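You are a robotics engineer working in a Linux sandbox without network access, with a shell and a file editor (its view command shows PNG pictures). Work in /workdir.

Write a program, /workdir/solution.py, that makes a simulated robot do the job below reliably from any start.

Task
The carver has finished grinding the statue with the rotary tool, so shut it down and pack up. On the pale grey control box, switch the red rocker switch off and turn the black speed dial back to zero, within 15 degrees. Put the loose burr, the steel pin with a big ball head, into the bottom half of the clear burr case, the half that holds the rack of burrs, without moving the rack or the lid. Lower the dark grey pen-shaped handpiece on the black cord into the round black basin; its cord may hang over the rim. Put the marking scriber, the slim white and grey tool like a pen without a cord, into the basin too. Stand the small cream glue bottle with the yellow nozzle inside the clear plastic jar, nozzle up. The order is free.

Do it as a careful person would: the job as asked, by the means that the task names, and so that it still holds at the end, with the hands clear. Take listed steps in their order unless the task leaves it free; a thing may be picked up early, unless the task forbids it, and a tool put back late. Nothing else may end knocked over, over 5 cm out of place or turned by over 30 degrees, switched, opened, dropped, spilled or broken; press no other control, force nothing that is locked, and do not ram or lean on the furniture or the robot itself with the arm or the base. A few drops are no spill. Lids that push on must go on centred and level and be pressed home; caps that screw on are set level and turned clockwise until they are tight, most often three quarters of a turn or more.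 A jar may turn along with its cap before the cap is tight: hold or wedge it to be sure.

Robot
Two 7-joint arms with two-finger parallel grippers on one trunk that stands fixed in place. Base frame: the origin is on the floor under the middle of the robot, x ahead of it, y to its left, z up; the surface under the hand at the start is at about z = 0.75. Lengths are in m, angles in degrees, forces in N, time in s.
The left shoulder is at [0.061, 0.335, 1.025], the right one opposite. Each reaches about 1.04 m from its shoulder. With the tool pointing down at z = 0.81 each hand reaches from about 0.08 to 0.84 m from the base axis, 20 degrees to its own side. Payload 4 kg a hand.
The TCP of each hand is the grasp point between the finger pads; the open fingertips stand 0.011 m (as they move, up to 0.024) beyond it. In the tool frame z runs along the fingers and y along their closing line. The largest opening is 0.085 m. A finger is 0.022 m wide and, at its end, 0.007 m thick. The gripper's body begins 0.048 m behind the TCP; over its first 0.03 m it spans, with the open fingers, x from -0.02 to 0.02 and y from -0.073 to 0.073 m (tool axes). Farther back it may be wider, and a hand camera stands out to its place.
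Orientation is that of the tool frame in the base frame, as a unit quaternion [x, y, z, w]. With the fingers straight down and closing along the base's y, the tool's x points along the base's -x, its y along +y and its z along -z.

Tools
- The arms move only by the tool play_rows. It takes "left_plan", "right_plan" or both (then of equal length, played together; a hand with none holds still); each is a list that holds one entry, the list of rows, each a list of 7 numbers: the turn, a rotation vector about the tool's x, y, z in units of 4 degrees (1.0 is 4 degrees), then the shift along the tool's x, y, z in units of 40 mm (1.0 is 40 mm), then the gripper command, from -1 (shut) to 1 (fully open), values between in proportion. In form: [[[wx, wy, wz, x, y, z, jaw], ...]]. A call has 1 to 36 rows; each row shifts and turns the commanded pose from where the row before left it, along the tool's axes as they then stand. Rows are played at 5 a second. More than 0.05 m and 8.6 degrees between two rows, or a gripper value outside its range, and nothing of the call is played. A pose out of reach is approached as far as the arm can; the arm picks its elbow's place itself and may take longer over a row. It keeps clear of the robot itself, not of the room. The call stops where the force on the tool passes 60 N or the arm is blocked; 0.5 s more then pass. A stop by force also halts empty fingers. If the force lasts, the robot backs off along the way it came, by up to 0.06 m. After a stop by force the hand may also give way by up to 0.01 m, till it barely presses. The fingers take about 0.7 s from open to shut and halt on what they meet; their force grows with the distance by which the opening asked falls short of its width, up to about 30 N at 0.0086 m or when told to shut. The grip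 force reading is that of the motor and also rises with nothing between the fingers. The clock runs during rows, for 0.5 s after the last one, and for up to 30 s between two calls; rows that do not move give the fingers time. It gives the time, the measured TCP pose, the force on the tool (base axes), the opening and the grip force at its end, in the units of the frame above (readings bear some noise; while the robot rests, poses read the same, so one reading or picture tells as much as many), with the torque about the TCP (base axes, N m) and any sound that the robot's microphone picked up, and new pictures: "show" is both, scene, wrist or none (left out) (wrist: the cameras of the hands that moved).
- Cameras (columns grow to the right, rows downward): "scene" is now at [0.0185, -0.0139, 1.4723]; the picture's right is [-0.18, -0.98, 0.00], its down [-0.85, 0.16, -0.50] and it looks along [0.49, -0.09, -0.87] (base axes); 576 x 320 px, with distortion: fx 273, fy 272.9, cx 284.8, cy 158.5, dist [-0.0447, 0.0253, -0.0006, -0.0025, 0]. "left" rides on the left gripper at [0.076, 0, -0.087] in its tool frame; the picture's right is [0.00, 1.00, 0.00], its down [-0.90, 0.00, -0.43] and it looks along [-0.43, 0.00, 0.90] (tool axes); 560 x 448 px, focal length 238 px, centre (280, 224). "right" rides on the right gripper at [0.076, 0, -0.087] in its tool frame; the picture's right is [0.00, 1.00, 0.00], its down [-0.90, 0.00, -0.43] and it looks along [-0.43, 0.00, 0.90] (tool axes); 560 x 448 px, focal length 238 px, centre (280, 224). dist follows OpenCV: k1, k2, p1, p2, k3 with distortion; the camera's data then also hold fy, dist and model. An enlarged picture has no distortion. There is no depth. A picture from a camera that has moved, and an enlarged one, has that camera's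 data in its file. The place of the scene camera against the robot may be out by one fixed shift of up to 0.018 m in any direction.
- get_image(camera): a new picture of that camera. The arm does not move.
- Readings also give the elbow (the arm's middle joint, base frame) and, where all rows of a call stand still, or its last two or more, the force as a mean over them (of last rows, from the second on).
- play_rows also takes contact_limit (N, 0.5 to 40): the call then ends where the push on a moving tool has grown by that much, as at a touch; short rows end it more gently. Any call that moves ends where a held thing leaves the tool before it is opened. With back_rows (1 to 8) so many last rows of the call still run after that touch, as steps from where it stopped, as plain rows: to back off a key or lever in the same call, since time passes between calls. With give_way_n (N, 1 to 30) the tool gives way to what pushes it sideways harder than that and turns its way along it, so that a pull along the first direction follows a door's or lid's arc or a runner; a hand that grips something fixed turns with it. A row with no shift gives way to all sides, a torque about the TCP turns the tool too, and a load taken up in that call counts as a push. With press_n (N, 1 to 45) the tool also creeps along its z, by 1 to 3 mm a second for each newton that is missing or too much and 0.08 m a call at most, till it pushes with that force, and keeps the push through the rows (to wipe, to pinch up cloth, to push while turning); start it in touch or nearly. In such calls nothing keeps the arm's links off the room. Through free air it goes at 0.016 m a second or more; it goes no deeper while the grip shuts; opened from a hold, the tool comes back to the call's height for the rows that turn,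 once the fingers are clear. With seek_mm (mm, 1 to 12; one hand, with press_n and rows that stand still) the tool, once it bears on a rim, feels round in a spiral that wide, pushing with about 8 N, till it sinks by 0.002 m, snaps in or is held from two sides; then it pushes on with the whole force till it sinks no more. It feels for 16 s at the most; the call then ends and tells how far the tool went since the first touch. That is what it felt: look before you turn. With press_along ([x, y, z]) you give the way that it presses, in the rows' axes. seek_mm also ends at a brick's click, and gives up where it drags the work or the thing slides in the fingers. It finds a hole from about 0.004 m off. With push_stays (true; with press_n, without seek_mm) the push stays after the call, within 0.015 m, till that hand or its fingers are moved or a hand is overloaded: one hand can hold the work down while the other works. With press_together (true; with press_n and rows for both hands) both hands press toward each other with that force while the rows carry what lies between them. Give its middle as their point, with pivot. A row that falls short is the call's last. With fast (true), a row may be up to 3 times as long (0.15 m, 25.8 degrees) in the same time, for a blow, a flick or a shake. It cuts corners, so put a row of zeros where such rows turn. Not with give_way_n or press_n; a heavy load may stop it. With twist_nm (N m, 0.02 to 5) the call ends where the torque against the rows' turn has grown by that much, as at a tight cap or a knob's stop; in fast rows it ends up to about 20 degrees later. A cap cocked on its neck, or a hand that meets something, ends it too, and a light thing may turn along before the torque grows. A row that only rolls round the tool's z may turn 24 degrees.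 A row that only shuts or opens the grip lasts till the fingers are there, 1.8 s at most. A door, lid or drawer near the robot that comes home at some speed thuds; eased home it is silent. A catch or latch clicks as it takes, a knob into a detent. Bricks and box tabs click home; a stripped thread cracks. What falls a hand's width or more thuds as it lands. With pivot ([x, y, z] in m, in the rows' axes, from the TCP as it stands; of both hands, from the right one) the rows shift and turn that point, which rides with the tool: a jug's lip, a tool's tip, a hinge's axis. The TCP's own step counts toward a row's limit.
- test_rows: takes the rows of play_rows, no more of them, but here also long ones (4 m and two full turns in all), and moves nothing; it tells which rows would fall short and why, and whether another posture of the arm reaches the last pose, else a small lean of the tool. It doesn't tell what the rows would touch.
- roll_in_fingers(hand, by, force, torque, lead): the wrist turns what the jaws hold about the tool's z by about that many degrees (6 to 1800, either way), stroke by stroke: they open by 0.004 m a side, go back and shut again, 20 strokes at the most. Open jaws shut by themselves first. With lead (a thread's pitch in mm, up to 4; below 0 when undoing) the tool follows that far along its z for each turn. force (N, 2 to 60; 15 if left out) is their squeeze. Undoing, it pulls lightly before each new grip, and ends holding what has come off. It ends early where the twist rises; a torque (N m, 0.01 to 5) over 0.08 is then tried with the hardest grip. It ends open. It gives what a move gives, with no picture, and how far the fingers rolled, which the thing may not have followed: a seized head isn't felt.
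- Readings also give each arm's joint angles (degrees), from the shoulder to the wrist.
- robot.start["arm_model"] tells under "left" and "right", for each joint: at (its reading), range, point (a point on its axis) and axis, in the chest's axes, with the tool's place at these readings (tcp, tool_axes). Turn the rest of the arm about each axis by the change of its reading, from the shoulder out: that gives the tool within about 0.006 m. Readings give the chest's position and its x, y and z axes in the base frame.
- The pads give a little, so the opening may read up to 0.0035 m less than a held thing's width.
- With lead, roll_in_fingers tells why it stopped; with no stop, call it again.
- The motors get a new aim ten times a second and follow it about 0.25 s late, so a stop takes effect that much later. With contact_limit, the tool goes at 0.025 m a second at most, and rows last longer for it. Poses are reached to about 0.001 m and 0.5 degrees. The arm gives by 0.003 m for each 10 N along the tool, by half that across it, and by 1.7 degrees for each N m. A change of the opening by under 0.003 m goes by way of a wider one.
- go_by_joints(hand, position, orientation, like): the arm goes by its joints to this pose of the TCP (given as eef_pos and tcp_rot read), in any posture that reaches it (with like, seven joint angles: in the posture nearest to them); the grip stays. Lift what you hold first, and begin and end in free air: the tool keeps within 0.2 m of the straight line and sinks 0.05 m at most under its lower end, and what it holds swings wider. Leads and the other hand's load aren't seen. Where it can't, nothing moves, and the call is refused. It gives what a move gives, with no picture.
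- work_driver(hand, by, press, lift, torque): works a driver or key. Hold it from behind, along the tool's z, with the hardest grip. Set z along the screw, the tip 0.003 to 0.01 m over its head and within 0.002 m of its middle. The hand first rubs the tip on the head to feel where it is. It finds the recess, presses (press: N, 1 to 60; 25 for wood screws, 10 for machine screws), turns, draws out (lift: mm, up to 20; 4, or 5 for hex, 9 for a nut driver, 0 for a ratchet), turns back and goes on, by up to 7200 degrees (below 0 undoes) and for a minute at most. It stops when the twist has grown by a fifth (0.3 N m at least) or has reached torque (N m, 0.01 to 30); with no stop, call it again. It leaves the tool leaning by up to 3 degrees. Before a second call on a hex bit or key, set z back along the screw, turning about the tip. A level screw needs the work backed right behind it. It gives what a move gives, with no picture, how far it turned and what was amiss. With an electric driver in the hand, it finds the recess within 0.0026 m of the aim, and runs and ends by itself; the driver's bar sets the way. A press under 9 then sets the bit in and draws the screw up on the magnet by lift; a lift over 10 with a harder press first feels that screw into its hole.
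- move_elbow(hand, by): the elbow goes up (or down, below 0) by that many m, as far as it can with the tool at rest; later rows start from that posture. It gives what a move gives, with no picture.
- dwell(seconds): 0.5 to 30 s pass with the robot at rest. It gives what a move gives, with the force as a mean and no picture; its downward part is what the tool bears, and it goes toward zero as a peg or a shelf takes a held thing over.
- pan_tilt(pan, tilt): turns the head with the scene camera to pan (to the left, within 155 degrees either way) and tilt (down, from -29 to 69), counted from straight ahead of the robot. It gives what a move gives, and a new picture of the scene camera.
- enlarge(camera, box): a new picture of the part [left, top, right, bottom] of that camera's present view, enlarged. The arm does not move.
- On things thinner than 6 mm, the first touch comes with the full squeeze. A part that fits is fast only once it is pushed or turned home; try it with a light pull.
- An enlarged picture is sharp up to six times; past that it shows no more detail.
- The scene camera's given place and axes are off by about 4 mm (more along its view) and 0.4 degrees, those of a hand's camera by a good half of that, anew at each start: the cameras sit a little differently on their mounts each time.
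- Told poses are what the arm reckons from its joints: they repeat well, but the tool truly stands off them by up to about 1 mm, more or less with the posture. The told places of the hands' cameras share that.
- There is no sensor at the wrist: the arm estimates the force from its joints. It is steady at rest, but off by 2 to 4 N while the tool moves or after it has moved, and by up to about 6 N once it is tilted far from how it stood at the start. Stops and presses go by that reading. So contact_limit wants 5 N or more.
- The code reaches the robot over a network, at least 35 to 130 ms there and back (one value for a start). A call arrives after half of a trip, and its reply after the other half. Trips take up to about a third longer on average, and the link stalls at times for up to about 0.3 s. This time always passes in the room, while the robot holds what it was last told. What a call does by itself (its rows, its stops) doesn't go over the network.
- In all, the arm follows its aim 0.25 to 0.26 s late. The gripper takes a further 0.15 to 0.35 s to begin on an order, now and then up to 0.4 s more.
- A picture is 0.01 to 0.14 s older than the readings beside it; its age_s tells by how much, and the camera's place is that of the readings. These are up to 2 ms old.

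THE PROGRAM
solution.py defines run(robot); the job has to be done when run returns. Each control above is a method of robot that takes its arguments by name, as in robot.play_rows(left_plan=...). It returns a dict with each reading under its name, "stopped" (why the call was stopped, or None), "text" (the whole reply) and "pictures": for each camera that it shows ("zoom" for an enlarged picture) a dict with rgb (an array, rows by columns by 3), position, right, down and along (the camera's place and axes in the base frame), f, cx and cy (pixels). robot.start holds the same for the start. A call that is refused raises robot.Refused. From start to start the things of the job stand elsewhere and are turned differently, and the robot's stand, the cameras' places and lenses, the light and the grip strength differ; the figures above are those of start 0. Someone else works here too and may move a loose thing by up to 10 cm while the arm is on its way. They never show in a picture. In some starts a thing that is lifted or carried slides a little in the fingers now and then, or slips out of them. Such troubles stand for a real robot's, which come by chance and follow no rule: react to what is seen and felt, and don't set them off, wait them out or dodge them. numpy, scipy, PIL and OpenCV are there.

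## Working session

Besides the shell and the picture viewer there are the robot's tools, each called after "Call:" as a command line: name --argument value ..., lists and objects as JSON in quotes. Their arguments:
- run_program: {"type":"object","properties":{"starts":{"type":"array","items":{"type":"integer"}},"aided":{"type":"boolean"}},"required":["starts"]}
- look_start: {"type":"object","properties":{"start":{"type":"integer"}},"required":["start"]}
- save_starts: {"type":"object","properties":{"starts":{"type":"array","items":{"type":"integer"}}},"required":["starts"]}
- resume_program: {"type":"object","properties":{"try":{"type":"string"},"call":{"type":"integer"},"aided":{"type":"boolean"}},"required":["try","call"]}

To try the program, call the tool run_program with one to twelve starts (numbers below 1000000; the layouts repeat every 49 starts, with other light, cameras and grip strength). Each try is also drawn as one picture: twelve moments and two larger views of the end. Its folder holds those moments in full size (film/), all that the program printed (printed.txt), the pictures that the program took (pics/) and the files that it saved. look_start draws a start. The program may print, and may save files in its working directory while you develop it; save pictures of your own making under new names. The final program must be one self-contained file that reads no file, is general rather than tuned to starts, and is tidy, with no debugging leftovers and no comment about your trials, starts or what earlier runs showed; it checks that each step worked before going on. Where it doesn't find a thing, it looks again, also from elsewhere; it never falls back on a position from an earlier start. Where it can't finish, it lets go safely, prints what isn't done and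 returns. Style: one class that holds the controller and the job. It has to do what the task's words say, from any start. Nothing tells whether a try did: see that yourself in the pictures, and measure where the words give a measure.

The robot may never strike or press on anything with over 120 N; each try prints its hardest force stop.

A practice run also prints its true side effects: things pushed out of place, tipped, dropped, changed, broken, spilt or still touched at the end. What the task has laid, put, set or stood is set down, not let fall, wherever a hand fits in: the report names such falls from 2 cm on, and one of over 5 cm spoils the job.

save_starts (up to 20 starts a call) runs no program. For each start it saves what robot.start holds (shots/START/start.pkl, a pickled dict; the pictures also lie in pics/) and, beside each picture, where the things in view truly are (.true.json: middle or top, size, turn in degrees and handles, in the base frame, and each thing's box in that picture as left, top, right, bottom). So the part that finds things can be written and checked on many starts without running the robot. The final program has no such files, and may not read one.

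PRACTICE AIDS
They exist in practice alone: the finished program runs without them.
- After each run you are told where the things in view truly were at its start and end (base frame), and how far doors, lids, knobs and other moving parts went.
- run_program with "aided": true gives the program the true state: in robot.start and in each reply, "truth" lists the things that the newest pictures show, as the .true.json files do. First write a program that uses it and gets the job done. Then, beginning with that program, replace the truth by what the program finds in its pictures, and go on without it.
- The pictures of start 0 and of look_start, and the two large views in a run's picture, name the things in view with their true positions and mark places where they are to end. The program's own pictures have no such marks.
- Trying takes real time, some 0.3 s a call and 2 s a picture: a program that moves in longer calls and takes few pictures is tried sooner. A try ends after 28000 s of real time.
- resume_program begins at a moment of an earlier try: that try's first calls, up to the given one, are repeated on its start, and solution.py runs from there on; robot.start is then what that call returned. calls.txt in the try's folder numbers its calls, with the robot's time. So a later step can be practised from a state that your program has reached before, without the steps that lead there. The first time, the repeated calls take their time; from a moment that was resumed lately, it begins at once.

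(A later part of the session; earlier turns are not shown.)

View /workdir/view/a.png

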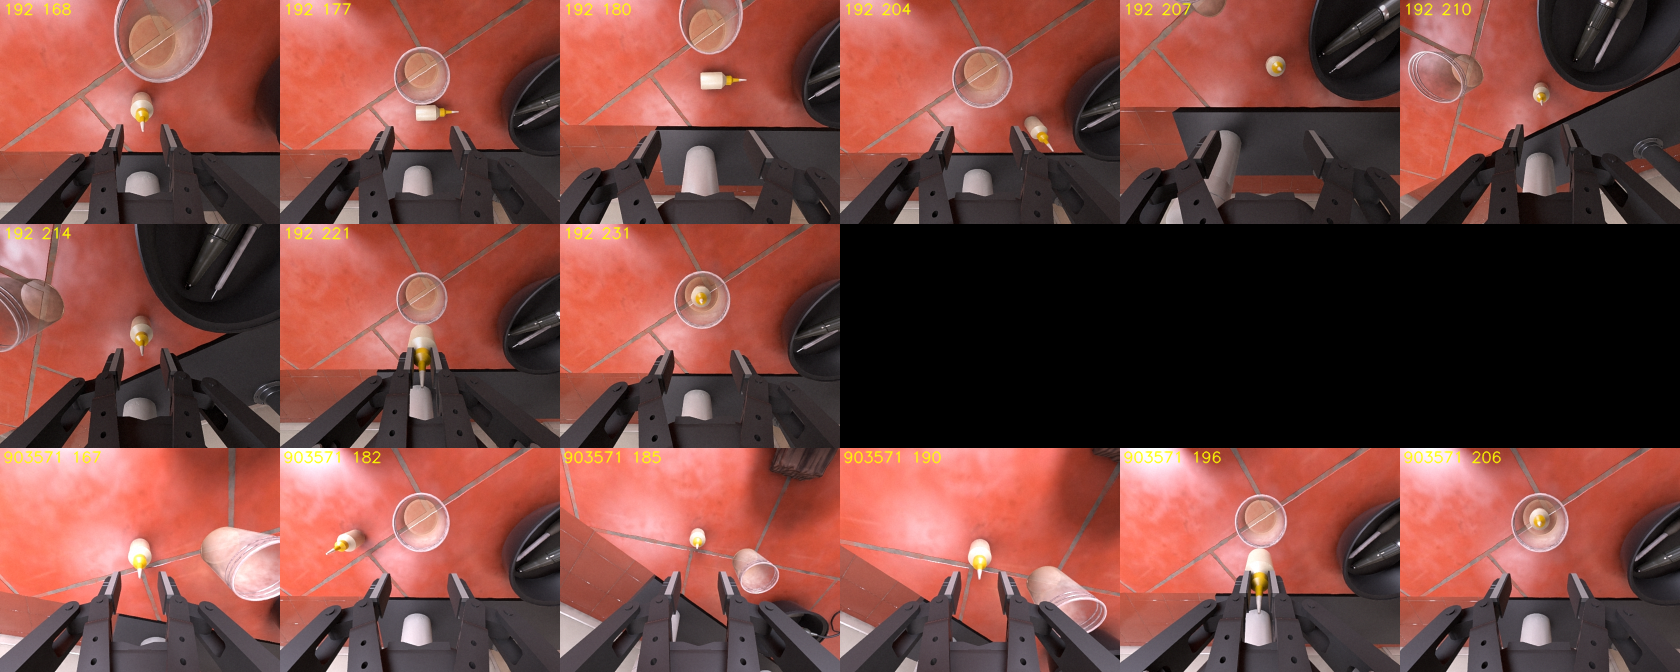

